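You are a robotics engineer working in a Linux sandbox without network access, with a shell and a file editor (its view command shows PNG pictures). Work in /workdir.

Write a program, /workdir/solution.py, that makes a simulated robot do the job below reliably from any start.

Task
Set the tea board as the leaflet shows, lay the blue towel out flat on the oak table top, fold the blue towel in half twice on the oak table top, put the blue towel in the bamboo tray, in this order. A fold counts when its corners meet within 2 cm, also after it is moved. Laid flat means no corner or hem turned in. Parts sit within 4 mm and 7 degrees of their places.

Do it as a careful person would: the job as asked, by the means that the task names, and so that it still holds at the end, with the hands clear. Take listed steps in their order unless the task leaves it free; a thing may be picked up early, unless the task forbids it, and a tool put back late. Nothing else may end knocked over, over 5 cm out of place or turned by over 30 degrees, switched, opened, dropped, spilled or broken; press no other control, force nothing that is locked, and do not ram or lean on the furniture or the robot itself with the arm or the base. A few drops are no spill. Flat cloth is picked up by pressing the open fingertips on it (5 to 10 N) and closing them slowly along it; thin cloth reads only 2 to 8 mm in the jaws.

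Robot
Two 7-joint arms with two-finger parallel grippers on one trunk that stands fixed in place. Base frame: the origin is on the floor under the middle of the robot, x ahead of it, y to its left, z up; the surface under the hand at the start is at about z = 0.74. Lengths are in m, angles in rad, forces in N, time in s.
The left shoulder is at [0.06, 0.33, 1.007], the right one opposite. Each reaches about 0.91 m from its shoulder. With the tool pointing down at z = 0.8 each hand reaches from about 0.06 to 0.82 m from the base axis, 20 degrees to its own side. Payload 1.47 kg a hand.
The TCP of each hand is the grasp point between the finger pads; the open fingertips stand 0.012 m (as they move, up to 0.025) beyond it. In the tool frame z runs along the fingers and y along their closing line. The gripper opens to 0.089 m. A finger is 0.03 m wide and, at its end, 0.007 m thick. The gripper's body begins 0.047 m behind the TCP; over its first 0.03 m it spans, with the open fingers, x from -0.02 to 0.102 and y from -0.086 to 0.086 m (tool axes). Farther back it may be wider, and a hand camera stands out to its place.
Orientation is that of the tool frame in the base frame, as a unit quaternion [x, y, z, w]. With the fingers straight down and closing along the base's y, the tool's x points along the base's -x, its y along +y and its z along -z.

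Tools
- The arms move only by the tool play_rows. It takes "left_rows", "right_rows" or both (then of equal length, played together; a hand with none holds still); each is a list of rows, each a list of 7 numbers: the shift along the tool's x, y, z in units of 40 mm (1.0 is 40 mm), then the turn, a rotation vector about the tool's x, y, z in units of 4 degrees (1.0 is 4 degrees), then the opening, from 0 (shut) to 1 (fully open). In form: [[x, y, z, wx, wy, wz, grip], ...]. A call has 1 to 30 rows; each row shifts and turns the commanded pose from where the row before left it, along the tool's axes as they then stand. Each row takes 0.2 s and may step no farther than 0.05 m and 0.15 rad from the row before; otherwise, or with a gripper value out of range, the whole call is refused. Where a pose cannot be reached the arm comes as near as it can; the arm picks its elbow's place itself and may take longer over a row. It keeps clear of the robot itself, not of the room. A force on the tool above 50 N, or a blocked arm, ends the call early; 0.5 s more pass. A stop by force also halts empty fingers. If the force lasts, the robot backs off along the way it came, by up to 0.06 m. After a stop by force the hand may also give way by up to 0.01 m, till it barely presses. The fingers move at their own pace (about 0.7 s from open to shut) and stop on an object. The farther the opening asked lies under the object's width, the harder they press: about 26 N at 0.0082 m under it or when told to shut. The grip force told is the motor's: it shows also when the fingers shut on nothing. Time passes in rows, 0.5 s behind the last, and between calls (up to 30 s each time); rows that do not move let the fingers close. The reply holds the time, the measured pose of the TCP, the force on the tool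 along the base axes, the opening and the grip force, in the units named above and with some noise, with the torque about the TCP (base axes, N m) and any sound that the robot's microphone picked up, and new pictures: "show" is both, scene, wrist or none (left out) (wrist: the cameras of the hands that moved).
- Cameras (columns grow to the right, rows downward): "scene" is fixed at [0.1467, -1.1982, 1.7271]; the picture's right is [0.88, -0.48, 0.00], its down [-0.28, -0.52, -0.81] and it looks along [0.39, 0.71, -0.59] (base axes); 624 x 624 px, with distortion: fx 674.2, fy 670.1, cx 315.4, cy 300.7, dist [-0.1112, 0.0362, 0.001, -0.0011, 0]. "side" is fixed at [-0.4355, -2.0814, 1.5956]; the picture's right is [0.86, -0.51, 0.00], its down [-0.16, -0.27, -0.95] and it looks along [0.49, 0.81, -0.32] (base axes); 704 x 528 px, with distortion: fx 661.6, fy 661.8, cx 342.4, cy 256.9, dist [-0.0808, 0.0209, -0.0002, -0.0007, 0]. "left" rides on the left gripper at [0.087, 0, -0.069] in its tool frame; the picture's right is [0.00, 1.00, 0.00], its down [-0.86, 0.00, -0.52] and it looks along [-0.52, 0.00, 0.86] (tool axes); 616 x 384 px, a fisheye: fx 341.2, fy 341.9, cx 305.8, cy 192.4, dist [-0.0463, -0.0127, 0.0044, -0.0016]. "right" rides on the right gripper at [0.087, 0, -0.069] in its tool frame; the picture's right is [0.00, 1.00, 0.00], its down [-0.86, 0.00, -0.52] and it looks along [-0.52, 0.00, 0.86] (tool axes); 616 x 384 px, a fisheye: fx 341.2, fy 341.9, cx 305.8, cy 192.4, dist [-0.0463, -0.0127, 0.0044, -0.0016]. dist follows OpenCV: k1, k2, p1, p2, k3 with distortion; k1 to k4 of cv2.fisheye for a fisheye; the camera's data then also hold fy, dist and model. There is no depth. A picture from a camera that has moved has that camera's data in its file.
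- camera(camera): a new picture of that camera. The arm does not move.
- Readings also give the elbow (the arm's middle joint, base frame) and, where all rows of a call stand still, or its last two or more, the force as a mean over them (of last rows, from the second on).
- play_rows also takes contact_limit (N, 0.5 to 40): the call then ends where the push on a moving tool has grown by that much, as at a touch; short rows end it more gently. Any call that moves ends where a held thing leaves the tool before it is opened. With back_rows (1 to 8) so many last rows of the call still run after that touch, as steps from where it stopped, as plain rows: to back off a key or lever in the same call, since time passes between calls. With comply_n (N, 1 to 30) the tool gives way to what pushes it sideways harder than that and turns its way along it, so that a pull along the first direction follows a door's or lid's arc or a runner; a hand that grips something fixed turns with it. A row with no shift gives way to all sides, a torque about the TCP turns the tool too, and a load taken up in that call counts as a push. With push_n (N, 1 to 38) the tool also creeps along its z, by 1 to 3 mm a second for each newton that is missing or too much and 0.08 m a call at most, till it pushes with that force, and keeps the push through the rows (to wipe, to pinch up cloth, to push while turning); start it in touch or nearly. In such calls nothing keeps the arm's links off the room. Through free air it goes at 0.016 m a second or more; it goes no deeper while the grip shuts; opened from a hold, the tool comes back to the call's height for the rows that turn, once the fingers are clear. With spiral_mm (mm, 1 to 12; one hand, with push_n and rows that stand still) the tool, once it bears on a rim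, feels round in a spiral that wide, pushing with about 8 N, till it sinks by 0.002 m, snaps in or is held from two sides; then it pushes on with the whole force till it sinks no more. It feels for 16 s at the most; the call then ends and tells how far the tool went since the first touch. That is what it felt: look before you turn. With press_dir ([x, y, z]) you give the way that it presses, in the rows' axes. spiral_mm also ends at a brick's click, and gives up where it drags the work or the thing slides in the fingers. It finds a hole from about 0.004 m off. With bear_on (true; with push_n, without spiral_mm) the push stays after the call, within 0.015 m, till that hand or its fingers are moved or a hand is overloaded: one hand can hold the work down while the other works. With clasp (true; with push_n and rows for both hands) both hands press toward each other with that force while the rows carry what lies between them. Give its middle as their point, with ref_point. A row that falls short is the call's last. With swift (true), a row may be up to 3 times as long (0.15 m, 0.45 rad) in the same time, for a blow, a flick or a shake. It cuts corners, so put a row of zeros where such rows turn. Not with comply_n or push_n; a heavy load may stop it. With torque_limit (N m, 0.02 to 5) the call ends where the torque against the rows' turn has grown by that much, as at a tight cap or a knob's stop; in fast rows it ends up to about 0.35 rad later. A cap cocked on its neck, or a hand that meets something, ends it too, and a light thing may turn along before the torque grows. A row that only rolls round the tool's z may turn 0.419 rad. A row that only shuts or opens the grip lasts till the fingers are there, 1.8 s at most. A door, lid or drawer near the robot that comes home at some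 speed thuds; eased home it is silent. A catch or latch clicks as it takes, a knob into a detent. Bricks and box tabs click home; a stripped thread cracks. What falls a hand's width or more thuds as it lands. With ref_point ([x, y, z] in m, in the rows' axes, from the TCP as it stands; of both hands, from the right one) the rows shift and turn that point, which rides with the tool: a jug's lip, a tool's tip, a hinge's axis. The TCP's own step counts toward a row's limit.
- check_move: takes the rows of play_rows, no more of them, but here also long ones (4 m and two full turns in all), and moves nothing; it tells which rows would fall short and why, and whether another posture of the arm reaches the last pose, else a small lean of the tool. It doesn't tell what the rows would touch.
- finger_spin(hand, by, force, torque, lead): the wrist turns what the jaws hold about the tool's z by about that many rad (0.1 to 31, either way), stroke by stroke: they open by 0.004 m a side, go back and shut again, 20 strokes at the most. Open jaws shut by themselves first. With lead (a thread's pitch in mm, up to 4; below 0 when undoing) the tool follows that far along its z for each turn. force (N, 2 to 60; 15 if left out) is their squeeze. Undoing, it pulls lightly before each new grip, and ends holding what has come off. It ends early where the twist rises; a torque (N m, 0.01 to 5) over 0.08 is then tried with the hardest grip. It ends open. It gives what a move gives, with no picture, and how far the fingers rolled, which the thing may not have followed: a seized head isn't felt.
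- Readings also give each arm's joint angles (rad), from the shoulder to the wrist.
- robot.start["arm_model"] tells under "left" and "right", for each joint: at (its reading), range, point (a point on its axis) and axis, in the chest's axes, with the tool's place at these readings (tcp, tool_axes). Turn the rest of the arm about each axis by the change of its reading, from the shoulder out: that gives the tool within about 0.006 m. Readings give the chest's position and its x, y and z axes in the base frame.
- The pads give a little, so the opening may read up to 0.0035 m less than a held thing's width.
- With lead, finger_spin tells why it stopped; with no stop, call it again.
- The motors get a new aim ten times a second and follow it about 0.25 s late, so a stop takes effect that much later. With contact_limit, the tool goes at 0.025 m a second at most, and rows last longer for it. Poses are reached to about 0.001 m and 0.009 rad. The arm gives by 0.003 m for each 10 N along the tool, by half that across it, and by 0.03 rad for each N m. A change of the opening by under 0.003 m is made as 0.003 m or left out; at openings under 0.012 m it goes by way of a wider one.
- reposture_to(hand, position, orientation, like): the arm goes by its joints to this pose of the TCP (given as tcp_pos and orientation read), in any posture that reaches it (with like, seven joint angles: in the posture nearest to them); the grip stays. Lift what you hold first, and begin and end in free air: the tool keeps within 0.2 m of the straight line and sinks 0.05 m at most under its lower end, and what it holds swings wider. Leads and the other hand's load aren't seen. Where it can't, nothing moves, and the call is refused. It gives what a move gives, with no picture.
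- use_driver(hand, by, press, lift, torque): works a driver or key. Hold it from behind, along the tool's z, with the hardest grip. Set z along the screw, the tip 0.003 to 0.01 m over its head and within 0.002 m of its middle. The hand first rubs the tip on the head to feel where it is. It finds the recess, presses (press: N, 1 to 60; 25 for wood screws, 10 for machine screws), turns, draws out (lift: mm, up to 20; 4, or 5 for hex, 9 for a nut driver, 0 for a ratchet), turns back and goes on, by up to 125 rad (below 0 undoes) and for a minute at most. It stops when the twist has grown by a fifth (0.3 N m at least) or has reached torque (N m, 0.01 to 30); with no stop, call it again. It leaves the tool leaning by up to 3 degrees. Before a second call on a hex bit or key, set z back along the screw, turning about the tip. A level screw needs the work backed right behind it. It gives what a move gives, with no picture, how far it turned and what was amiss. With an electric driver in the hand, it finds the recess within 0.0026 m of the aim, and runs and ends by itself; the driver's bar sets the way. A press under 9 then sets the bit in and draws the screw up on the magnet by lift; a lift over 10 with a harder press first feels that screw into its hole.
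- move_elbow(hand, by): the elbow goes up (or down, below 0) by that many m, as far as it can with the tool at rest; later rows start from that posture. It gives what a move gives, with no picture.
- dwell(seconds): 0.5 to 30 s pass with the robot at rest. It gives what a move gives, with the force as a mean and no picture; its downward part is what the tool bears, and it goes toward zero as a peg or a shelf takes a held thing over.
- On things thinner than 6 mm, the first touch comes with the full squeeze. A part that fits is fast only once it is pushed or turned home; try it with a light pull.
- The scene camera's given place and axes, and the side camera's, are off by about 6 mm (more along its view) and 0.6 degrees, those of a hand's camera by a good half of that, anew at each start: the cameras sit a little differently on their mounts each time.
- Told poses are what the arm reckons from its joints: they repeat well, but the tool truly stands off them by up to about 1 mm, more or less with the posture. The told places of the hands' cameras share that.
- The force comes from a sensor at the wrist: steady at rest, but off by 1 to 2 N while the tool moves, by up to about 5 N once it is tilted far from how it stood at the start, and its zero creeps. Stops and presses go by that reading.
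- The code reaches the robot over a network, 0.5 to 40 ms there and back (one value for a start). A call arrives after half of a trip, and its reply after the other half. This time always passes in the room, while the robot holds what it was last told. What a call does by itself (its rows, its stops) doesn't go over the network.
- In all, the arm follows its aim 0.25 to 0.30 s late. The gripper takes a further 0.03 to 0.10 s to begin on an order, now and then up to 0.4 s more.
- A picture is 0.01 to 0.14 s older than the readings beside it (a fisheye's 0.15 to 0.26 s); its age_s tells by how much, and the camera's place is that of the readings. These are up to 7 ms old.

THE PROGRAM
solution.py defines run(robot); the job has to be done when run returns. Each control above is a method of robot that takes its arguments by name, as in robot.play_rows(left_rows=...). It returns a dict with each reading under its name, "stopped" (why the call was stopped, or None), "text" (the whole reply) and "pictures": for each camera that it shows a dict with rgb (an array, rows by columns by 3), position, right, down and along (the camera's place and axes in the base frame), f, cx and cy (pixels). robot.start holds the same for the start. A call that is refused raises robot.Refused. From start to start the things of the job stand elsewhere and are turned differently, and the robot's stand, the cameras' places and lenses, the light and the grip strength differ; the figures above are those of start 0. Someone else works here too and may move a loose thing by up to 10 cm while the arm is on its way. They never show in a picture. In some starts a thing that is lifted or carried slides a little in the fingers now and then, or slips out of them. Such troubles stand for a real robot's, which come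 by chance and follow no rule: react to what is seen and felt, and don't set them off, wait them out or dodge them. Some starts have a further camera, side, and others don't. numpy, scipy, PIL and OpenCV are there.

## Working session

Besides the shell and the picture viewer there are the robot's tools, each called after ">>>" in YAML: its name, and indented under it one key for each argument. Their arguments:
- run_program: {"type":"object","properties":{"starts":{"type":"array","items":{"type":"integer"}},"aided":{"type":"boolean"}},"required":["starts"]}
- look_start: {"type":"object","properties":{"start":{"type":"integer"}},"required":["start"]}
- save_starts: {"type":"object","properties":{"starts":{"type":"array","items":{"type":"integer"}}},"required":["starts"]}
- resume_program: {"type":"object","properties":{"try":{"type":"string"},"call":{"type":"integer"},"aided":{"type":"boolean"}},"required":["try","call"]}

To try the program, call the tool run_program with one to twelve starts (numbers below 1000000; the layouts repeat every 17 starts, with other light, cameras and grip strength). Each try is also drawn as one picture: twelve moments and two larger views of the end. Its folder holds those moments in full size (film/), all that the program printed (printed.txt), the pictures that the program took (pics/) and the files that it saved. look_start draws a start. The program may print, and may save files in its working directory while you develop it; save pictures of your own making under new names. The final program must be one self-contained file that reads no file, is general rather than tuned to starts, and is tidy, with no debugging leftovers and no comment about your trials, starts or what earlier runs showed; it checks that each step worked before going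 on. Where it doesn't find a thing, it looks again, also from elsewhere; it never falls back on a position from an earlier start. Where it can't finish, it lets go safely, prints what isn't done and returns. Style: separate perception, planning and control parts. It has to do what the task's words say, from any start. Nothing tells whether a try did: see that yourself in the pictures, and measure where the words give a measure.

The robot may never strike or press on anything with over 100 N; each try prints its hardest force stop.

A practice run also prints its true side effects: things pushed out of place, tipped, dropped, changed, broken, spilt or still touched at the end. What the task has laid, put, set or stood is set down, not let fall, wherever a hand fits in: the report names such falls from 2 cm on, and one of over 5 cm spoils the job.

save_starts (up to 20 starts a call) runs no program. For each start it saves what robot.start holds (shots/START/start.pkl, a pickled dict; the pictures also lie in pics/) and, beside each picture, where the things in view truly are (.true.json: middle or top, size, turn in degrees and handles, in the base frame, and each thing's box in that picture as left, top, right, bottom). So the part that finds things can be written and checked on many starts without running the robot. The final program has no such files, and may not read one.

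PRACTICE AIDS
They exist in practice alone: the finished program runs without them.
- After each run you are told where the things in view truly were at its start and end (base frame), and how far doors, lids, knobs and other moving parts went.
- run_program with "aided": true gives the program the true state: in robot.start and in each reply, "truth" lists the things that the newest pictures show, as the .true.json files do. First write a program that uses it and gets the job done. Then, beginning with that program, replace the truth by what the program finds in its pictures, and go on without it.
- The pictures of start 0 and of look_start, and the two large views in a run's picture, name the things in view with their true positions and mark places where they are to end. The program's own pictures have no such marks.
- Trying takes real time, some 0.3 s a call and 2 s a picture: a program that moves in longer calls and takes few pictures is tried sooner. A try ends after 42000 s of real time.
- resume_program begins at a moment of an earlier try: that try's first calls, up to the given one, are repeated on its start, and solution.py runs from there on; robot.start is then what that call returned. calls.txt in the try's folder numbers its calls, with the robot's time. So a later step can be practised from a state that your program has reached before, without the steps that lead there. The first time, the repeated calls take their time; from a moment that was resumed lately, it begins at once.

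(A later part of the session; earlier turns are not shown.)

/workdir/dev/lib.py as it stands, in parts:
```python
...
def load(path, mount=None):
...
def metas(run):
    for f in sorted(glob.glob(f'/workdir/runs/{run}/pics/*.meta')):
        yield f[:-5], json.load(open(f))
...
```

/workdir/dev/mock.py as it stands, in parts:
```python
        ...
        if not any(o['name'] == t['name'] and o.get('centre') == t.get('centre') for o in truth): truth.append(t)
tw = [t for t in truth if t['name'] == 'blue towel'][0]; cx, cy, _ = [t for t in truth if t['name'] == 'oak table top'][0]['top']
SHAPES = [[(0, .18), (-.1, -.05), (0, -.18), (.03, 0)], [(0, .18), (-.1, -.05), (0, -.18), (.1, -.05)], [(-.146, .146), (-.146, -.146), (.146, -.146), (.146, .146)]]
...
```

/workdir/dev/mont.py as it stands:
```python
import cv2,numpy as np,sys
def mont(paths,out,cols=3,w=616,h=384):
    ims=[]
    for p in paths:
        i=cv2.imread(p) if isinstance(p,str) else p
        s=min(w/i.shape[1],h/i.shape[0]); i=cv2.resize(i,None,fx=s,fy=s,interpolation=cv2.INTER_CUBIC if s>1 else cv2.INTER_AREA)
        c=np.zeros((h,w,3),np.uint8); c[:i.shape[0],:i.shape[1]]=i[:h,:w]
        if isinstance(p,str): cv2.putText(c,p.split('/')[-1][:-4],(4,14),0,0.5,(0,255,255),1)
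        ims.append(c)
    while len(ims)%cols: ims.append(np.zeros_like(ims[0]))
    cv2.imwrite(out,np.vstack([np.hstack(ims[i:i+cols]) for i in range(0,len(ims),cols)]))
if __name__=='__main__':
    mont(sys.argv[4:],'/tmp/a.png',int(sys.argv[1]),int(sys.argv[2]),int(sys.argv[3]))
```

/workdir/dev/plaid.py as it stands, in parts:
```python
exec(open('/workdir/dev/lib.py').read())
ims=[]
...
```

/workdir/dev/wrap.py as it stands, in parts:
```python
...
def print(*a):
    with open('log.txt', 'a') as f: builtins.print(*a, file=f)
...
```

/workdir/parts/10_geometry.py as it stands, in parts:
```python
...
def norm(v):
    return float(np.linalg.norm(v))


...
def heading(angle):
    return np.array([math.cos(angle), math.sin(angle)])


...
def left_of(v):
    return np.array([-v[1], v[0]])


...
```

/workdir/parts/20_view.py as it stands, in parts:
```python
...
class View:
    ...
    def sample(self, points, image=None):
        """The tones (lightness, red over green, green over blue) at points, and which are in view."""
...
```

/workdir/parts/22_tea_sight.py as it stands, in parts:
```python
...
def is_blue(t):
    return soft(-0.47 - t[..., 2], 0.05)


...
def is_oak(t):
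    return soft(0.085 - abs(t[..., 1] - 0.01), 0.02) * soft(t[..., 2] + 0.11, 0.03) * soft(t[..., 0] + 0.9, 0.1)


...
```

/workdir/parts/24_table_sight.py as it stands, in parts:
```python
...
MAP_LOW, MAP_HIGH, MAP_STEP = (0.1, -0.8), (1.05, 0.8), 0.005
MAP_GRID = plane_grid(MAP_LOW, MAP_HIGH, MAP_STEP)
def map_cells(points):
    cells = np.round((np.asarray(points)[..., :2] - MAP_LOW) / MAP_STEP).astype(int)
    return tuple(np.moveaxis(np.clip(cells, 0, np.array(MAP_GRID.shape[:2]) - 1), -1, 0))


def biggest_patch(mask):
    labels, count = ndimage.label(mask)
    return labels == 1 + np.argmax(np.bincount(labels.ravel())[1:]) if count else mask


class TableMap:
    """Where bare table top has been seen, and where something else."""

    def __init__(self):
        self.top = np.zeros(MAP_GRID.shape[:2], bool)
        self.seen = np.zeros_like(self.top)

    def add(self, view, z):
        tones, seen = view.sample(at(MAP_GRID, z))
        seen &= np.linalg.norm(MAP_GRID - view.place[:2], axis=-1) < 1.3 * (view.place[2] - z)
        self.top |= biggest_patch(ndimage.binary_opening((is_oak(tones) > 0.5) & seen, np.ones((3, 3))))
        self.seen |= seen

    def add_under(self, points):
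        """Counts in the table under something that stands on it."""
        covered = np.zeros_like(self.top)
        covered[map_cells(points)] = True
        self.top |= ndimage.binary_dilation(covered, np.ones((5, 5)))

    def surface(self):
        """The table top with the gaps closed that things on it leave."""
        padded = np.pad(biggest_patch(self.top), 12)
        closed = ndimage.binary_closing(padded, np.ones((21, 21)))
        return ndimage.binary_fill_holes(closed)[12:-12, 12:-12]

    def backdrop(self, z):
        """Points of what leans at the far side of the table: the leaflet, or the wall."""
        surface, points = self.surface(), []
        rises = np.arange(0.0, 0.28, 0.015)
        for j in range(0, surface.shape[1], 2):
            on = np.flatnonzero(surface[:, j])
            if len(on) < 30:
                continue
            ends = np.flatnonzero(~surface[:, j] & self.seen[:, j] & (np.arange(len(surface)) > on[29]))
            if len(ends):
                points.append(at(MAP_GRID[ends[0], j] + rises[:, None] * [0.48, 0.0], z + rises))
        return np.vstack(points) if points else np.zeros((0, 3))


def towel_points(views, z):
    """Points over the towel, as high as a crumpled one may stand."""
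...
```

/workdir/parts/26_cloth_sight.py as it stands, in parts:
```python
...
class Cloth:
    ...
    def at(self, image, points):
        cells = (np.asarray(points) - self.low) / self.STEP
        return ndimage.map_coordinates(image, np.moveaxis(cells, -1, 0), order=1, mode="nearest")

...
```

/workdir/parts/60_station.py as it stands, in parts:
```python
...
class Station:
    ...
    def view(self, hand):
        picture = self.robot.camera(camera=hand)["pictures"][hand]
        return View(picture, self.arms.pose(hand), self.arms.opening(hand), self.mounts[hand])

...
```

View /tmp/a.png

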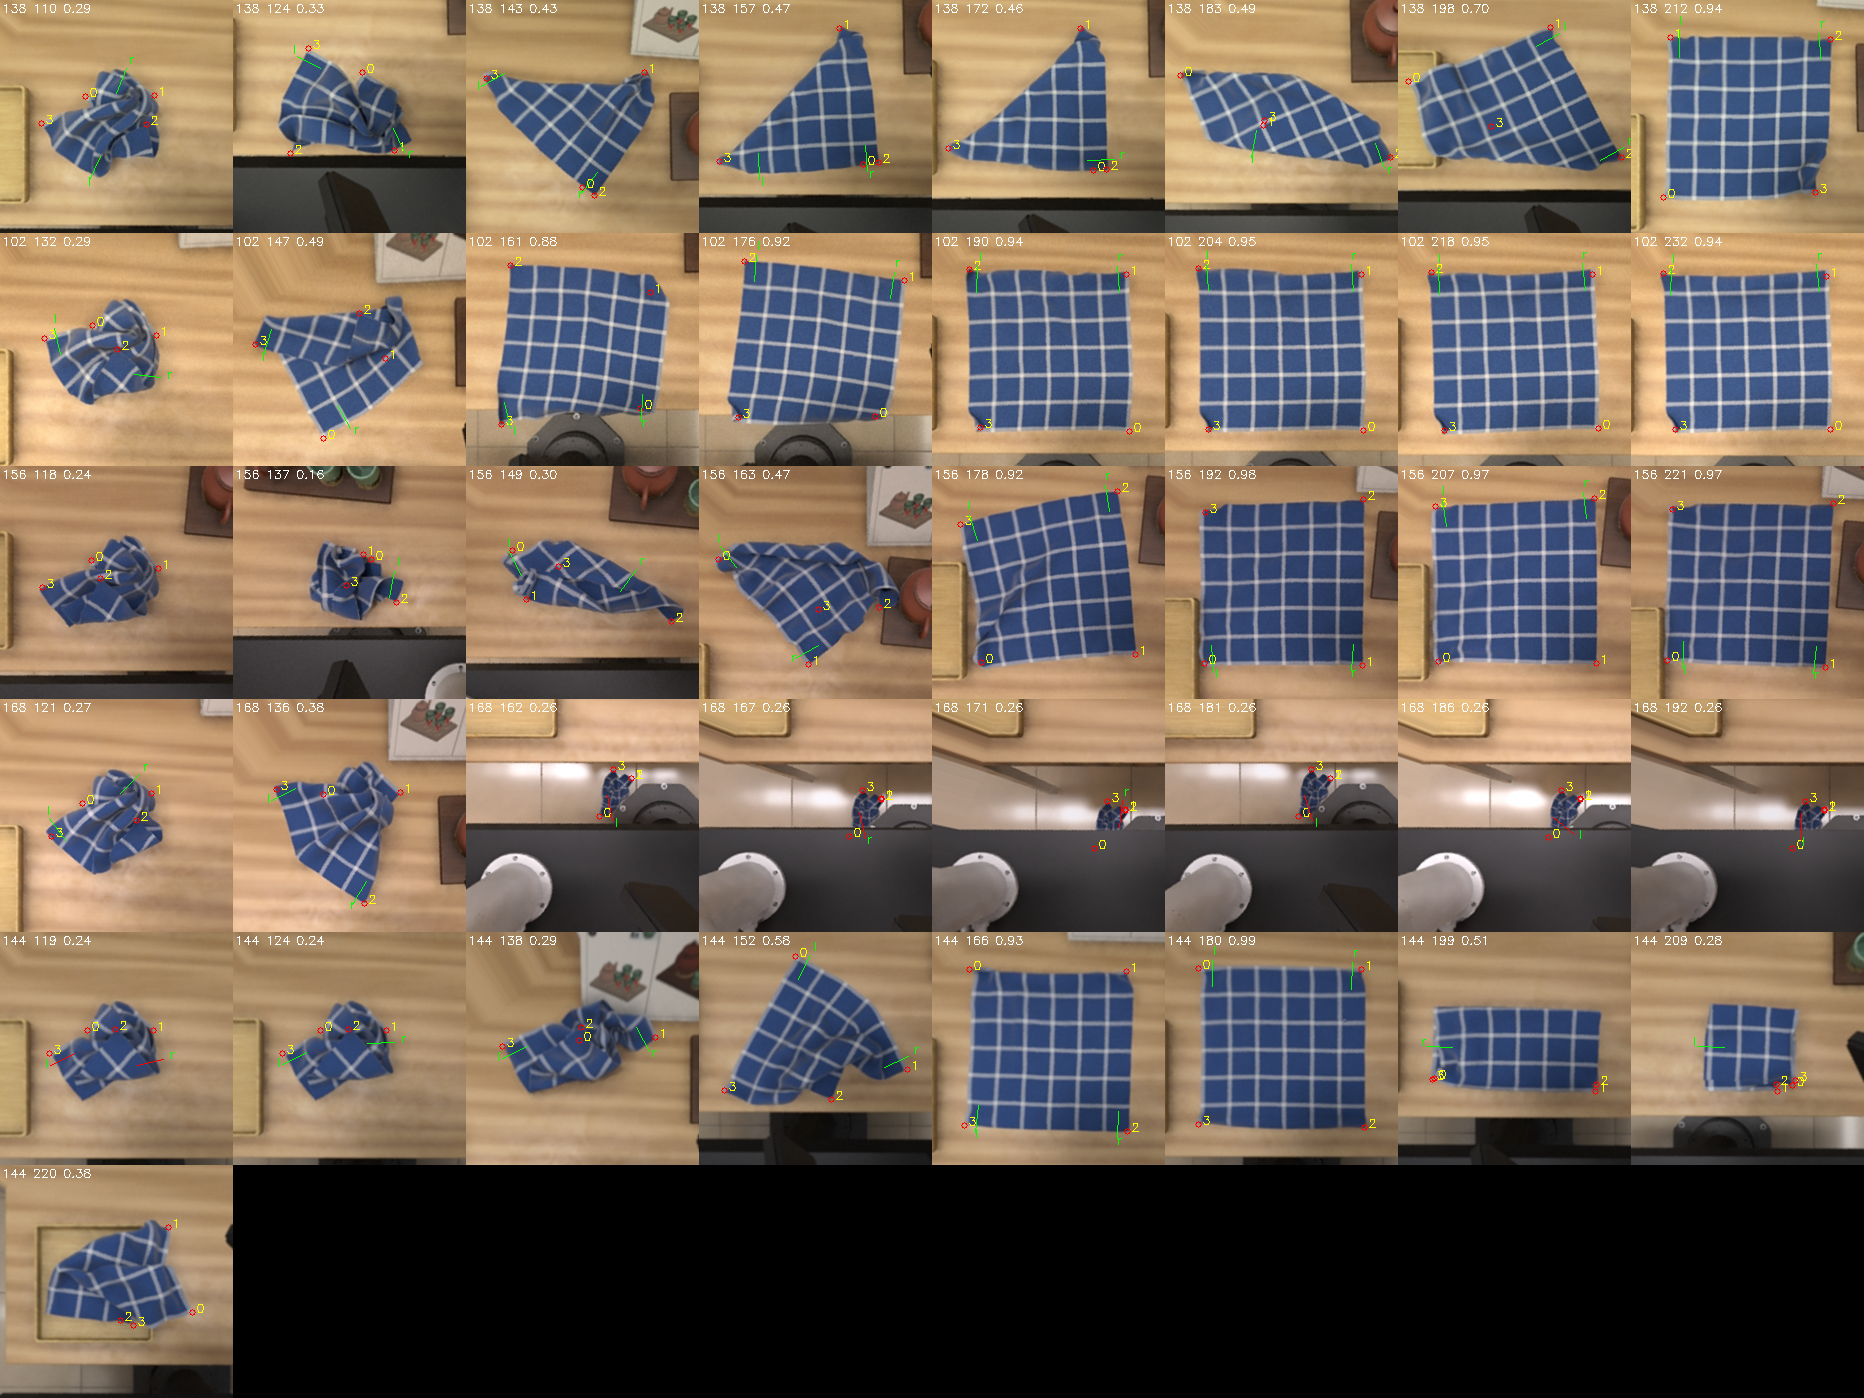

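```bash
cd /workdir; cat > dev/maps.py <<'E'
exec(open('/workdir/dev/lib.py').read())
ims=[]
for run in sorted(glob.glob('/workdir/runs/%s_start*' % sys.argv[1])):
    fs=sorted(glob.glob(run+'/state/*.pkl'), key=lambda f:int(f.split('/')[-1][:-4]))
    if not fs: continue
    d=pickle.load(open(fs[int(sys.argv[2]) if len(fs)>int(sys.argv[2]) else -1],'rb'))
    T=TableMap(); T.top,T.seen=d['top'],d['seen']; S=T.surface()
    c=[t for f,m in metas(run.split('/')[-1]) for t in m['truth'] or [] if t['name']=='oak table top'][0]['top']
    im=np.zeros(S.shape+(3,),np.uint8); im[T.seen]=(70,70,70); im[S]=(0,110,160); im[T.top]=(90,190,240)
    a,b=map_cells(np.array([[c[0]-.32,c[1]-.505],[c[0]+.32,c[1]+.505]]))
    cv2.rectangle(im,(b[0],a[0]),(b[1],a[1]),(0,0,255),1)
    im=im[::-1,::-1].copy(); cv2.putText(im,run.split('start')[1],(2,12),0,.45,(255,255,255),1); ims.append(im)
mont(ims,'/tmp/a.png',4,450,267)
E
python3 dev/maps.py 014 2; sed -n 1,40p parts/22_tea_sight.py
```

```text
# ---------------------------------------------------------------- perception: the tea set

def soft(x, width):
    return np.clip(0.5 + x / (2 * width), 0.0, 1.0)


def is_green(t):
    return soft(-0.2 - t[..., 1] + 0.5 * t[..., 2], 0.06)


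def is_clay(t):
    return soft(t[..., 1] - 0.135, 0.04)


def is_grey(t):
    return soft(-0.1 - t[..., 1], 0.03) * soft(-0.17 - t[..., 2], 0.04) * (1 - is_green(t)) * (1 - is_blue(t))


def is_blue(t):
    return soft(-0.47 - t[..., 2], 0.05)


def is_dark_wood(t):
    return soft(-0.35 - t[..., 0], 0.15) * soft(t[..., 1] - 0.015, 0.025) * soft(-0.02 - t[..., 2], 0.03)


def is_oak(t):
    return soft(0.085 - abs(t[..., 1] - 0.01), 0.02) * soft(t[..., 2] + 0.11, 0.03) * soft(t[..., 0] + 0.9, 0.1)


@dataclass(frozen=True, eq=False)
class Kind:
    """A round part. Rims are (radius, height, change of tone outward); bands are
    (inner radius, outer radius, colour test, weight) at the first rim's height."""
    name: str
    radius: float
    height: float
    rims: tuple
    bands: tuple
```

View /tmp/a.png

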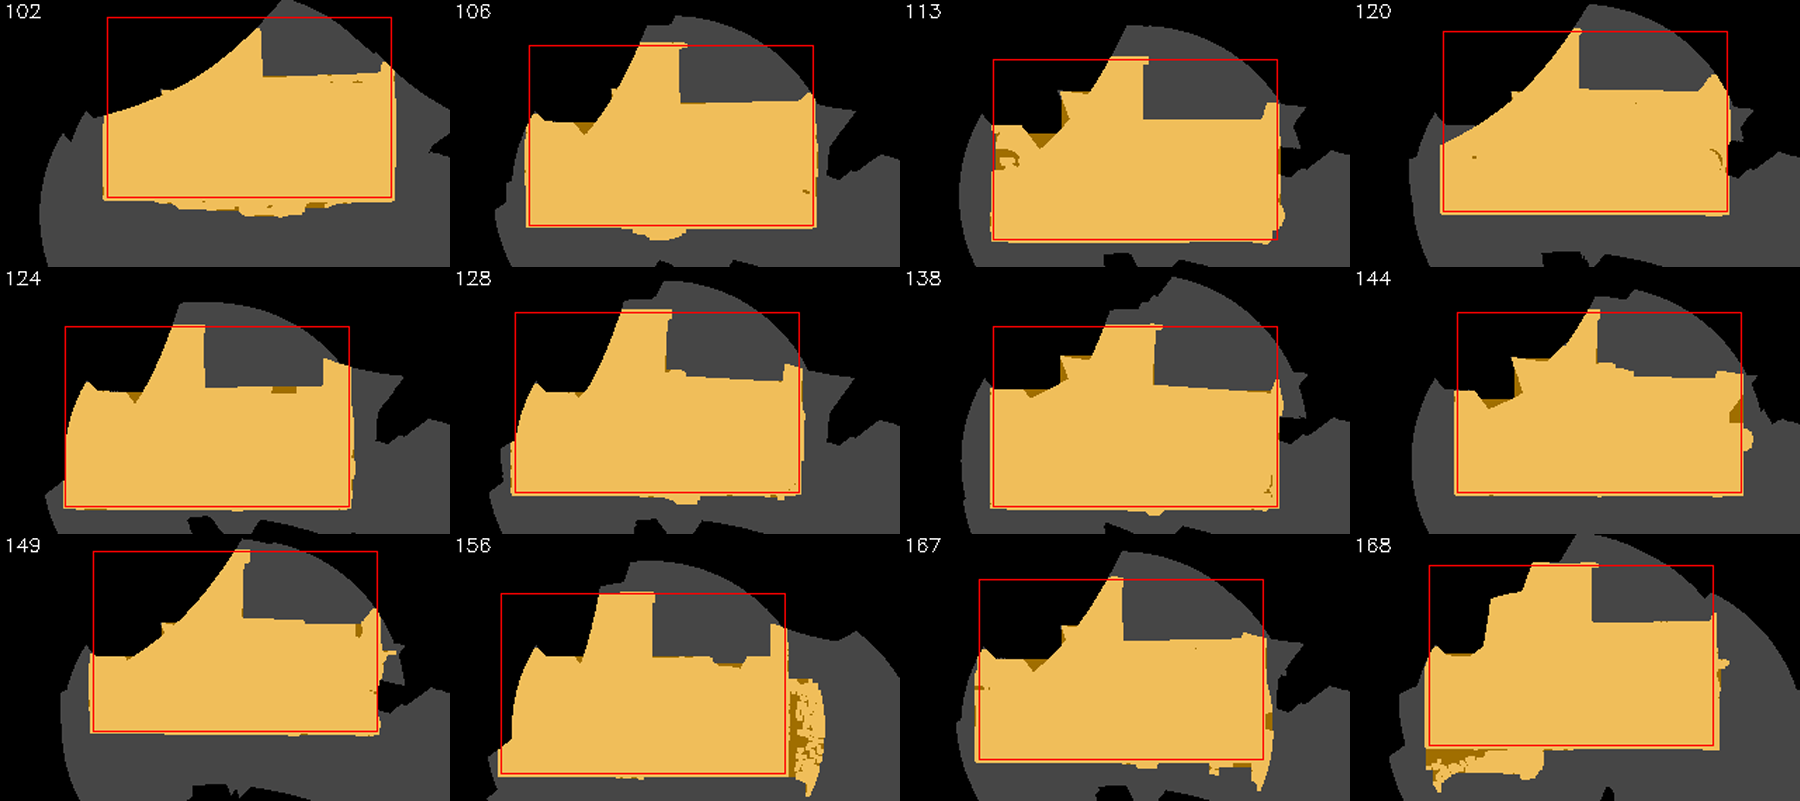

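```bash
cd /workdir; grep -n "table\.\|\.table" parts/70_tea.py; python3 - <<'E'
s=open('parts/24_table_sight.py').read()
a=s.index('class TableMap:'); b=s.index('    def backdrop')
s=s[:a]+'''class TableMap:
    """Where bare table top has been seen, and where something else."""

    def __init__(self):
        self.top = np.zeros(MAP_GRID.shape[:2], bool)
        self.seen = np.zeros_like(self.top)
        self.oak, self.other = np.zeros(self.top.shape), np.zeros(self.top.shape)

    def add(self, view, z):
        tones, seen = view.sample(at(MAP_GRID, z))
        seen &= np.linalg.norm(MAP_GRID - view.place[:2], axis=-1) < 1.3 * (view.place[2] - z)
        oak = biggest_patch(ndimage.binary_opening((is_oak(tones) > 0.5) & seen, np.ones((3, 3))))
        self.top |= oak
        self.seen |= seen
        self.oak += oak
        self.other += seen & ~oak & (is_blue(tones) < 0.5)

    def add_under(self, points):
        """Counts in the table under something that stands on it."""
        covered = np.zeros_like(self.top)
        covered[map_cells(points)] = True
        self.top |= ndimage.binary_dilation(covered, np.ones((5, 5)))

    def inland(self):
        """How far each place lies inside the table's near edge and its two ends. The floor can
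        look like oak in one picture, but it does not end along a straight line in all of them."""
        share = (self.oak + 1e-3) / (self.oak + self.other + 2e-3)
        drops = [-ndimage.gaussian_filter(share, 1.5, order=order) for order in ((1, 0), (0, 1))]
        known = ndimage.binary_erosion(self.seen, np.ones((7, 7)))
        points, middle = MAP_GRID[known], MAP_GRID[self.oak > self.other].mean(0)

        def edge(out):
            offsets = np.round((points - middle) @ out / MAP_STEP).astype(int).clip(0)
            steps = np.bincount(offsets, (drops[0][known] * out[0] + drops[1][known] * out[1]) * (offsets > 0), 200)
            return steps.max(), np.argmax(steps) * MAP_STEP, out

        near = max((edge(heading(angle)) for angle in math.pi + np.radians(np.arange(-20, 20.1, 0.5))), key=lambda found: found[0])
        edges = [near] + [edge(side * left_of(near[2])) for side in (-1, 1)]
        return np.min([offset - (MAP_GRID - middle) @ out + (strength < 3) for strength, offset, out in edges], axis=0)

    def surface(self):
        """The table top with the gaps closed that things on it leave."""
        padded = np.pad(biggest_patch(self.top), 12)
        closed = ndimage.binary_closing(padded, np.ones((21, 21)))
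        return ndimage.binary_fill_holes(closed)[12:-12, 12:-12] & (self.inland() > 0.003)

'''+s[b:]
open('parts/24_table_sight.py','w').write(s)
E
cat > dev/maps.py <<'E'
exec(open('/workdir/dev/lib.py').read())
import time
ims=[]
for run in sorted(glob.glob('/workdir/runs/%s_start*' % sys.argv[1])):
    T=TableMap(); n=0
    for f,m in metas(run.split('/')[-1]):
        if 'view_of' in m['who']: n+=1
        if n>int(sys.argv[2]): break
        if 'view_of' in m['who'] or 'survey' in m['who'] or 'scan' in m['who']: T.add(load(f), .74)
    t0=time.time(); S=T.surface(); t0=time.time()-t0
    c=[t for f,m in metas(run.split('/')[-1]) for t in m['truth'] or [] if t['name']=='oak table top'][0]['top']
    im=np.zeros(S.shape+(3,),np.uint8); im[T.seen]=(70,70,70); im[T.top]=(0,110,160); im[S]=(90,190,240)
    a,b=map_cells(np.array([[c[0]-.32,c[1]-.505],[c[0]+.32,c[1]+.505]]))
    cv2.rectangle(im,(b[0],a[0]),(b[1],a[1]),(0,0,255),1)
    im=im[::-1,::-1].copy(); cv2.putText(im,run.split('start')[1]+' %.2fs'%t0,(2,12),0,.45,(255,255,255),1); ims.append(im)
mont(ims,'/tmp/a.png',4,400,238)
E
python3 - <<'E'
import json,glob,collections
print(collections.Counter(tuple(json.load(open(f))['who']) for f in glob.glob('/workdir/runs/014_start167/pics/*.meta')))
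E
```

```text
70:            self.station.table.add(views[index], self.station.z)
71:            self.station.table.add_under(board_points(self.board))
76:        self.station.table.add_under(np.vstack([self.towel] + [body_points(thing) for thing in self.loose]))
86:        surface = ndimage.binary_dilation(self.station.table.surface(), np.ones((9, 9)))
132:        return np.vstack(things + [board_points(self.board), self.towel, self.station.table.backdrop(self.station.z)])
251:        way = plan_carry(start.p - in_hand, end, radius, clutter, self.station.table.surface())
Counter({('hover', 'look_from', 'view'): 14, ('take', '<genexpr>', 'view'): 8, ('take_and_set', 'deliver', 'view'): 7, ('look', 'view_of', 'view'): 6, ('calibrate', 'look_from', 'view'): 4, ('lookout', 'look_from', 'view'): 2, ('measure_pot', 'look_from', 'view'): 1})
```

```bash
cd /workdir; cat parts/70_tea.py
```

```text
# ---------------------------------------------------------------- the job: the tea set

class TeaSet:
    """As the leaflet shows: the teapot in the big ring, with its spout to the left when seen
    from it toward the cups; then the infuser in it, the lid on that, and a cup in each small ring."""

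    HAND = "right"
    LOOKOUTS = ((0.41, 0.02), (0.41, -0.36), (0.3, -0.2), (0.33, 0.1), (0.48, -0.52), (0.55, -0.15))
    FOOT_OVER_BOARD = {POT: 0.0, INFUSER: 0.028, LID: 0.059, CUP: 0.0}
    SEATED = 0.0025         # a part that stops higher than this over its seat has landed on an edge
    TRIES = 6

    def __init__(self, station):
        self.station, self.arms = station, station.arms
        self.board = None
        self.loose, self.placed = [], []
        self.towel = np.zeros((0, 3))

    def run(self):
        for hand in SHOULDER:
            self.arms.reposture(hand, self.station.home(hand))
        self.survey(self.calibrate())
        for kind in (POT, INFUSER, LID):
            self.set_part(kind, POT_SEAT)
        for seat in sorted(CUP_SEATS, key=lambda seat: -self.board.point(seat)[0]):
            self.set_part(CUP, seat)

    # -- finding things

    def lookout(self, index):
        place = at(self.LOOKOUTS[index], self.station.z)
        pose = looking_at(place, 0.43, allowed_yaw(self.HAND, place, 0.0), 0.42)
        return self.station.look_from(self.HAND, pose, MAX_OPENING)

    def find_board(self):
        views = []
        for index in range(len(self.LOOKOUTS)):
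            views.append(self.lookout(index))
            found = [find_board(view, self.station.z, MAP_LOW, MAP_HIGH) for view in views[-2:] if index > 0]
            if any(found):
                self.board = max(filter(None, found), key=lambda board: board.quality)
                return views
        raise Unfinished("the tea board was not found")

    def calibrate(self):
        """Looks at the board from all round, to learn how the camera sits on the hand.
        Returns the views from the lookouts."""
        for _ in range(3):
            far = self.find_board()
            middle = self.board.point((0, 0))
            stands = ((allowed_yaw(self.HAND, middle, 0.0), 0.27, 0.0), (-1.57, 0.24, 0.3), (-3.14, 0.3, 0.6), (-4.6, 0.24, 0.1))
            near = [self.station.look_from(self.HAND, looking_at(middle, distance, yaw, tilt), ceiling=0.12)
                    for yaw, distance, tilt in stands]
            mount, board = calibrate(near + far[-2:], self.board)
            if all(fit_board([view], board).quality > 0.55 for view in near):
                self.station.mounts[self.HAND], self.board = mount, board
                for view in far:
                    view.remount(mount)
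                return far
        raise Unfinished("the tea board could not be measured")

    def survey(self, views=()):
        """Finds the loose parts afresh, from more places as long as some are missing."""
        views, self.loose = list(views), []
        for index in range(len(self.LOOKOUTS)):
            if index >= len(views):
                views.append(self.lookout(index))
                self.follow_board(views[index])
            self.station.table.add(views[index], self.station.z)
            self.station.table.add_under(board_points(self.board))
            self.note_parts(views[index])
            if index > 0 and not any(self.missing(kind) for kind in self.FOOT_OVER_BOARD):
                break
        self.towel = towel_points(views, self.station.z)
        self.station.table.add_under(np.vstack([self.towel] + [body_points(thing) for thing in self.loose]))
        for pot in (thing for thing in self.loose if thing.kind is POT):
            pot.spout, _ = find_spout(views, pot.foot)

    def missing(self, kind, among=None):
        among = self.loose + self.placed if among is None else among
        return (4 if kind is CUP else 1) - sum(thing.kind is kind for thing in among)

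    def note_parts(self, view):
        """Adds what the view shows to the loose parts; of two at one place, the clearer is kept."""
        surface = ndimage.binary_dilation(self.station.table.surface(), np.ones((9, 9)))
        things = list(self.loose)
        for kind in (kind for kind in self.FOOT_OVER_BOARD if self.missing(kind, self.placed)):
            for thing in find_parts(view, kind, self.station.z, MAP_LOW, MAP_HIGH, 6):
                if self.over_board(thing.foot):
                    top = view.slide_to(thing.foot + kind.height * UP, self.station.z + BOARD_TOP + kind.height)
                    thing = fit_part(view, kind, top - kind.height * UP)
                if surface[map_cells(thing.foot)]:
                    thing.quality += 0.3 * (kind is POT) - 0.3 * norm(thing.foot[:2] - view.place[:2])
                    things.append(thing)
        self.loose = []
        for thing in sorted(things, key=lambda thing: -thing.quality):
            apart = all(norm((thing.foot - other.foot)[:2]) > 0.6 * (thing.kind.radius + other.kind.radius)
                        for other in self.loose + self.placed)
            if apart and self.missing(thing.kind):
                self.loose.append(thing)

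    def over_board(self, place):
        return bool(np.all(abs(turned(place[:2] - self.board.middle[:2], -self.board.yaw)) < BOARD_SIZE / 2))

    def free_rings(self, but=None):
        """The rings that nothing hides, leaving out the one at the place but."""
        hidden = [thing.foot for thing in self.placed] + ([] if but is None else [but])
        return [ring for ring in RINGS if all(norm((self.board.point(ring[0]) - h)[:2]) > 0.02 for h in hidden)]

    def follow_board(self, view, but=None):
        """Measures the board anew, and tells if it has been moved; what stands on it has gone along."""
        rings = self.free_rings(but)
        here = fit_board([view], self.board, rings)
        found = here if here.quality > 0.45 else find_board(view, self.station.z, MAP_LOW, MAP_HIGH, rings)
        if found is None or (found is not here and found.quality < here.quality + 0.2):
            return False
        found.yaw = self.board.yaw + wrap(found.yaw - self.board.yaw, math.pi)
        shift = max(norm(found.point(seat) - self.board.point(seat)) for seat, _, _ in RINGS)
        print("   board", round(shift * 1000, 1), round(found.quality, 2))
        if norm(view.place - found.middle) > 0.3 and shift < 0.012:
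            return False
        for thing in self.placed:
            local = turned(thing.foot[:2] - self.board.middle[:2], -self.board.yaw)
            thing.foot = at(found.point(local), thing.foot[2])
            thing.spout += found.yaw - self.board.yaw
        self.board = found
        return shift > 0.005

    def clutter(self, but=None):
        things = [body_points(thing) for thing in self.loose + self.placed if thing is not but]
        return np.vstack(things + [board_points(self.board), self.towel, self.station.table.backdrop(self.station.z)])

    def seat_of(self, kind, local):
        if kind in (INFUSER, LID):
            return at(self.placed[-1].foot, self.board.point(local)[2] + self.FOOT_OVER_BOARD[kind])
        return self.board.point(local)

    def hover(self, thing, yaw):
        back = 0.04 * heading(yaw) if thing.kind is POT else np.zeros(2)
        pose = Pose(thing.foot + at(-back, thing.kind.height + 0.06), yaw)
        return self.station.look_from(self.HAND, pose, approach_opening(thing.kind), ceiling=0.15)

    def refind(self, thing, view, least=0.45):
        """Measures a part anew, if it is still near where it was."""
        found = fit_part(view, thing.kind, thing.foot)
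        if found.quality < least:
            near = find_parts(view, thing.kind, thing.foot[2], thing.foot[:2] - 0.12, thing.foot[:2] + 0.12)
            others = [other for other in self.loose + self.placed if other is not thing and other.kind is thing.kind]
            near = [t for t in near if all(norm((t.foot - other.foot)[:2]) > 0.025 for other in others)]
            found = min(near, key=lambda t: norm(t.foot - thing.foot), default=None)
        thing.quality = found.quality if found else 0.0
        if found:
            thing.foot = found.foot
        return found is not None

    def measure_pot(self, pot):
        """Tells the spout from the handle, from the side."""
        for _ in range(3):
            low, high = yaw_range(self.HAND, pot.foot)
            yaws = [yaw for yaw in wrap(pot.spout) + math.pi * np.arange(-2.5, 2) if low <= yaw <= high]
            yaw = min(yaws, key=lambda yaw: abs(yaw - self.arms.pose(self.HAND).yaw))
            view = self.station.look_from(self.HAND, looking_at(pot.foot + 0.04 * UP, 0.22, yaw, -0.15), ceiling=0.15)
            if not self.refind(pot, view):
                return False
            pot.spout, margin = find_spout([view], pot.foot)
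            if margin > 0.08 and abs(wrap(pot.spout - yaw - math.pi / 2, math.pi)) < 0.7:
                return True
        return False

    # -- moving them

    def set_part(self, kind, local):
        for _ in range(self.TRIES):
            things = [thing for thing in self.loose if thing.kind is kind]
            if things:
                thing = min(things, key=lambda thing: norm(thing.foot - self.board.point(local)))
                if self.take_and_set(thing, local):
                    self.loose.remove(thing)
                    self.placed.append(thing)
                    return
                if thing.quality > 0:
                    continue
            self.survey()
        raise Unfinished(f"the {kind.name} is not in its place")

    def take_and_set(self, thing, local):
        """One try. If it fails, thing.quality tells whether the thing's place is still known."""
        kind = thing.kind
        if kind is POT and not self.measure_pot(thing):
            return False
        take, put = plan_grip(self.HAND, thing, self.seat_of(kind, local), self.board.yaw + math.pi / 2,
                              self.clutter(but=thing), self.arms.pose(self.HAND).yaw)
        before = thing.foot
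        if not self.refind(thing, self.hover(thing, take)) or norm(thing.foot - before) > 0.012:
            return False
        if not self.grip(thing, take):
            return False
        origin, gap = thing.foot, self.deliver(thing, local, put)
        if gap is None and self.holds(kind) and self.carry(thing, origin, take):
            self.lower(holding(kind, origin, take))
        self.let_go(kind)
        thing.quality = 0.0
        return gap is not None and self.is_seated(thing, local, sure=gap < self.SEATED)

    def grip(self, thing, yaw):
        kind = thing.kind
        pose = holding(kind, thing.foot, yaw)
        over = pose.shifted(UP * (kind.height - kind.grip_height + 0.004))
        if self.arms.go(self.HAND, over.at_height(self.arms.pose(self.HAND).p[2]), over, rest=1, speed=0.15):
            self.arms.go(self.HAND, pose, speed=0.025, contact_limit=7)
        if norm(self.arms.pose(self.HAND).p - pose.p) < 0.004:
            self.arms.jaws({self.HAND: max(0.0, kind.grip_width - 0.012)})
            if self.holds(kind):
                return True
        self.let_go(kind)
        return False

    def holds(self, kind):
        return abs(self.arms.opening(self.HAND) - kind.grip_width + 0.001) < 0.005

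    def deliver(self, thing, local, yaw):
        """Carries a held part to its seat, also if that has moved, and lowers it there.
        Returns how far above the seat it stopped, or None."""
        kind, start = thing.kind, self.arms.pose(self.HAND)
        spout_offset, in_hand = thing.spout - start.yaw, start.p[2] - thing.foot[2]
        for _ in range(3):
            if kind is POT:
                yaw += wrap(self.board.yaw + math.pi / 2 - spout_offset - yaw)
            if not self.carry(thing, self.seat_of(kind, local), yaw):
                return None
            view = self.station.view(self.HAND)
            foot = self.arms.pose(self.HAND).p - in_hand * UP
            if self.follow_board(view, but=foot):
                continue
            seen = fit_part(view, kind, foot, (0.0005, 0.0005, 0.01), (0.01, 0.004, 0.002))
            slid = foot[2] - seen.foot[2] if seen.quality > 0.6 else 0.0
            print("   in hand", np.round((seen.foot - foot) * 1000, 1), round(seen.quality, 2))
            thing.foot, thing.spout = self.seat_of(kind, local), yaw + spout_offset
            fingers_on_pot = 0.008 if kind is INFUSER else 0.0
            gap = self.feel_into_seat(Pose(thing.foot + (in_hand + max(slid * (slid > 0.006), fingers_on_pot)) * UP, yaw))
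            return gap if self.holds(kind) else None
        return None

    def carry(self, thing, seat, yaw):
        """Brings a held part to just over a seat; False if it did not get there."""
        kind, start = thing.kind, self.arms.pose(self.HAND)
        clutter, in_hand = self.clutter(but=thing), holding(kind, np.zeros(3), yaw).p
        radius = 0.08 if kind is POT else max(kind.radius, kind.grip_width / 2 + 0.013) + 0.007
        end = seat + {INFUSER: 0.044, LID: 0.016}.get(kind, 0.014) * UP
        way = plan_carry(start.p - in_hand, end, radius, clutter, self.station.table.surface())
        lengths = np.cumsum([1e-6] + [norm((b - a)[:2]) + 1e-6 for a, b in zip(way, way[1:])])
        poses = [holding(kind, foot, start.yaw + share * (yaw - start.yaw))
                 for foot, share in zip(way, (lengths - lengths[0]) / (lengths[-1] - lengths[0]))]
        poses = keep_clear(poses, kind.grip_width, clutter) + [holding(kind, end, yaw)]
        arrived = self.arms.go(self.HAND, *poses, speed=0.16, rest=2)
        thing.foot = self.arms.pose(self.HAND).p - in_hand
        return arrived and self.holds(kind)

    def lower(self, goal, over=0.01):
        """Lowers the hand until its load touches; returns how far above the goal that was."""
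        here = self.arms.pose(self.HAND)
        over = goal.at_height(max(here.p[2] - 0.002, goal.p[2] + over))
        self.arms.go(self.HAND, here.at_height(over.p[2]), over, rest=1, speed=0.05)
        self.arms.go(self.HAND, goal.shifted(-0.005 * UP), speed=0.015, contact_limit=3)
        print("   lower: ended", np.round((self.arms.pose(self.HAND).p - goal.p) * 1000, 1))
        return self.arms.pose(self.HAND).p[2] - goal.p[2]

    def feel_into_seat(self, goal):
        """Lowers a part; if it lands on an edge, tries a little to each side."""
        tries = [(self.lower(goal), goal)]
        for side in spokes(4):
            if tries[-1][0] < self.SEATED:
                break
            beside = goal.shifted(at(0.0016 * side, 0.0))
            tries.append((self.lower(beside, tries[-1][0] + 0.002), beside))
        gap, best = min(tries, key=lambda tried: tried[0])
        return gap if best is tries[-1][1] else self.lower(best, tries[-1][0] + 0.002)

    def let_go(self, kind):
        self.arms.jaws({self.HAND: approach_opening(kind)})
        here = self.arms.pose(self.HAND)
        self.arms.go(self.HAND, here.shifted(UP * (kind.height - kind.grip_height + 0.01)), speed=0.1)

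    def is_seated(self, thing, local, sure):
        """Looks at a part that was set down; unless it was felt to sit, the picture has to be clear."""
        view = self.hover(thing, self.arms.pose(self.HAND).yaw)
        self.follow_board(view, but=thing.foot)
        seat = self.seat_of(thing.kind, local)
        if not self.refind(thing, view, 0.25 if sure else 0.45):
            return False
        print("   seated:", thing.kind.name, np.round((thing.foot - seat) * 1000, 1), round(thing.quality, 2))
        miss = norm((thing.foot - seat)[:2])
        return miss < 0.004 if sure else miss < 0.002 and thing.quality > 0.8
```

```bash
cd /workdir; sed -i 's/ \& (self.inland() > 0.003)$//' parts/24_table_sight.py; sed -i "s/'survey' in m\['who'\] or 'scan' in m\['who'\]/'lookout' in m['who']/; s/S=T.surface();/S=T.surface()\&(T.inland()>0.003);/" dev/maps.py; python3 dev/maps.py 014 1; cp /tmp/a.png /tmp/b.png; python3 dev/maps.py 014 4; python3 -c "
import cv2,numpy as np
cv2.imwrite('/tmp/a.png',np.vstack([cv2.imread('/tmp/b.png'),cv2.imread('/tmp/a.png')]))"
```

```text
(no output)
```

View /tmp/a.png

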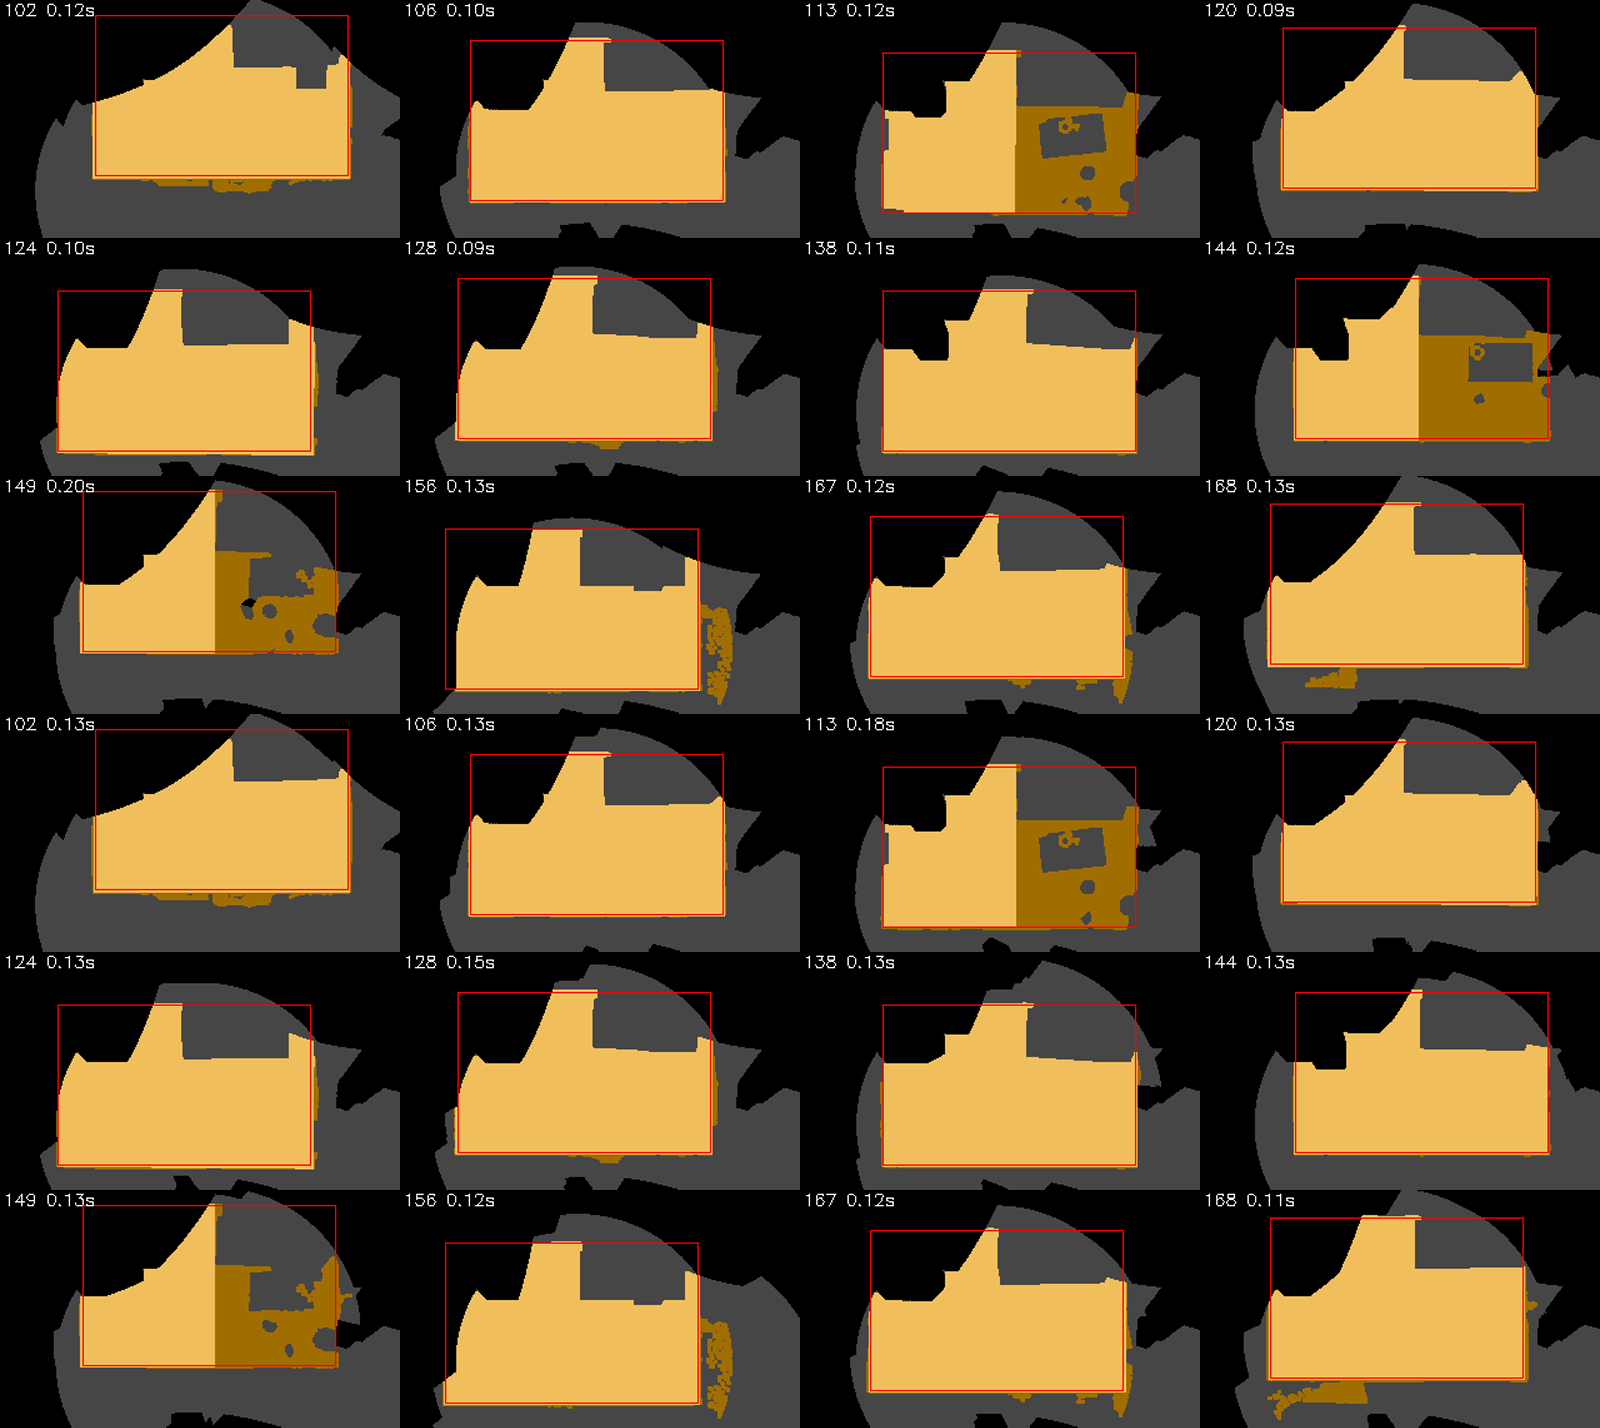

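```bash
cd /workdir; python3 - <<'E'
s=open('parts/24_table_sight.py').read()
a=s.index('        share = (self.oak + 1e-3)'); b=s.index('    def surface')
s=s[:a]+'''        share = (self.oak + 1e-3) / (self.oak + self.other + 2e-3)
        drops = -np.dstack([ndimage.gaussian_filter(share, 1.5, order=order) for order in ((1, 0), (0, 1))])
        known = ndimage.binary_erosion(self.seen, np.ones((7, 7)))
        places = MAP_GRID - MAP_GRID[self.oak > self.other].mean(0)

        def edge(out, among):
            offsets = np.round(places[among] @ out / MAP_STEP).astype(int).clip(0)
            steps = np.bincount(offsets, drops[among] @ out * (offsets > 0), 1)
            return steps.max(), out, np.argmax(steps) * MAP_STEP - places @ out

        _, out, inside = max((edge(heading(angle), known) for angle in np.radians(np.arange(160, 200.1, 0.5))),
                             key=lambda found: found[0])
        ends = [edge(side * left_of(out), known & (abs(inside - 0.1) < 0.1)) for side in (-1, 1)]
        return np.min([inside] + [distance for strength, _, distance in ends if strength > 3], axis=0)

'''+s[b:]
open('parts/24_table_sight.py','w').write(s)
E
cat >> dev/maps.py <<'E'
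E
python3 - <<'E'
import sys
exec(open('/workdir/dev/lib.py').read())
for run in sorted(glob.glob('/workdir/runs/014_start*')):
    T=TableMap(); n=0; out=[]
    c=[t for f,m in metas(run.split('/')[-1]) for t in m['truth'] or [] if t['name']=='oak table top'][0]['top']
    for f,m in metas(run.split('/')[-1]):
        if 'view_of' in m['who'] or 'lookout' in m['who']: T.add(load(f), .74)
        if 'view_of' in m['who']:
            n+=1
            if n in (1,2,5):
                I=T.inland(); out.append([round(1000*I[map_cells(np.array(c[:2])+d)]) for d in ([-.32,-.3],[-.32,.3],[-.1,-.505],[-.1,.505])])
    print(run[-3:], out)
E
```

```text
102 [[15, 15, 10, 10], [16, 16, 11, 14], [15, 15, 8, 17]]
106 [[11, 11, 12, 3], [12, 12, 12, 8], [9, 9, 11, 9]]
113 [[-14, 2, -217, 2], [-15, 3, -220, 5], [-14, 6, -219, 4]]
120 [[15, 10, 10, 10], [10, 10, 8, 12], [9, 9, 9, 11]]
124 [[18, 13, 18, 2], [18, 12, 15, 5], [18, 13, 18, 2]]
128 [[8, 8, 10, 228], [15, 10, 12, 13], [12, 12, 9, 16]]
138 [[11, 11, 9, 6], [9, 9, 12, 3], [10, 10, 12, 3]]
144 [[10, 10, 10, 10], [12, 12, 8, 12], [12, 12, 12, 3]]
149 [[12, 12, -89, 14], [8, 8, -89, 14], [9, 9, -90, 15]]
156 [[10, 10, 16, 230], [10, 10, 16, 9], [9, 9, 12, 8]]
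167 [[11, 11, 13, 12], [9, 9, 16, 9], [9, 9, 15, 10]]
168 [[16, 16, 9, 16], [15, 10, 11, 14], [8, 8, 10, 15]]
```

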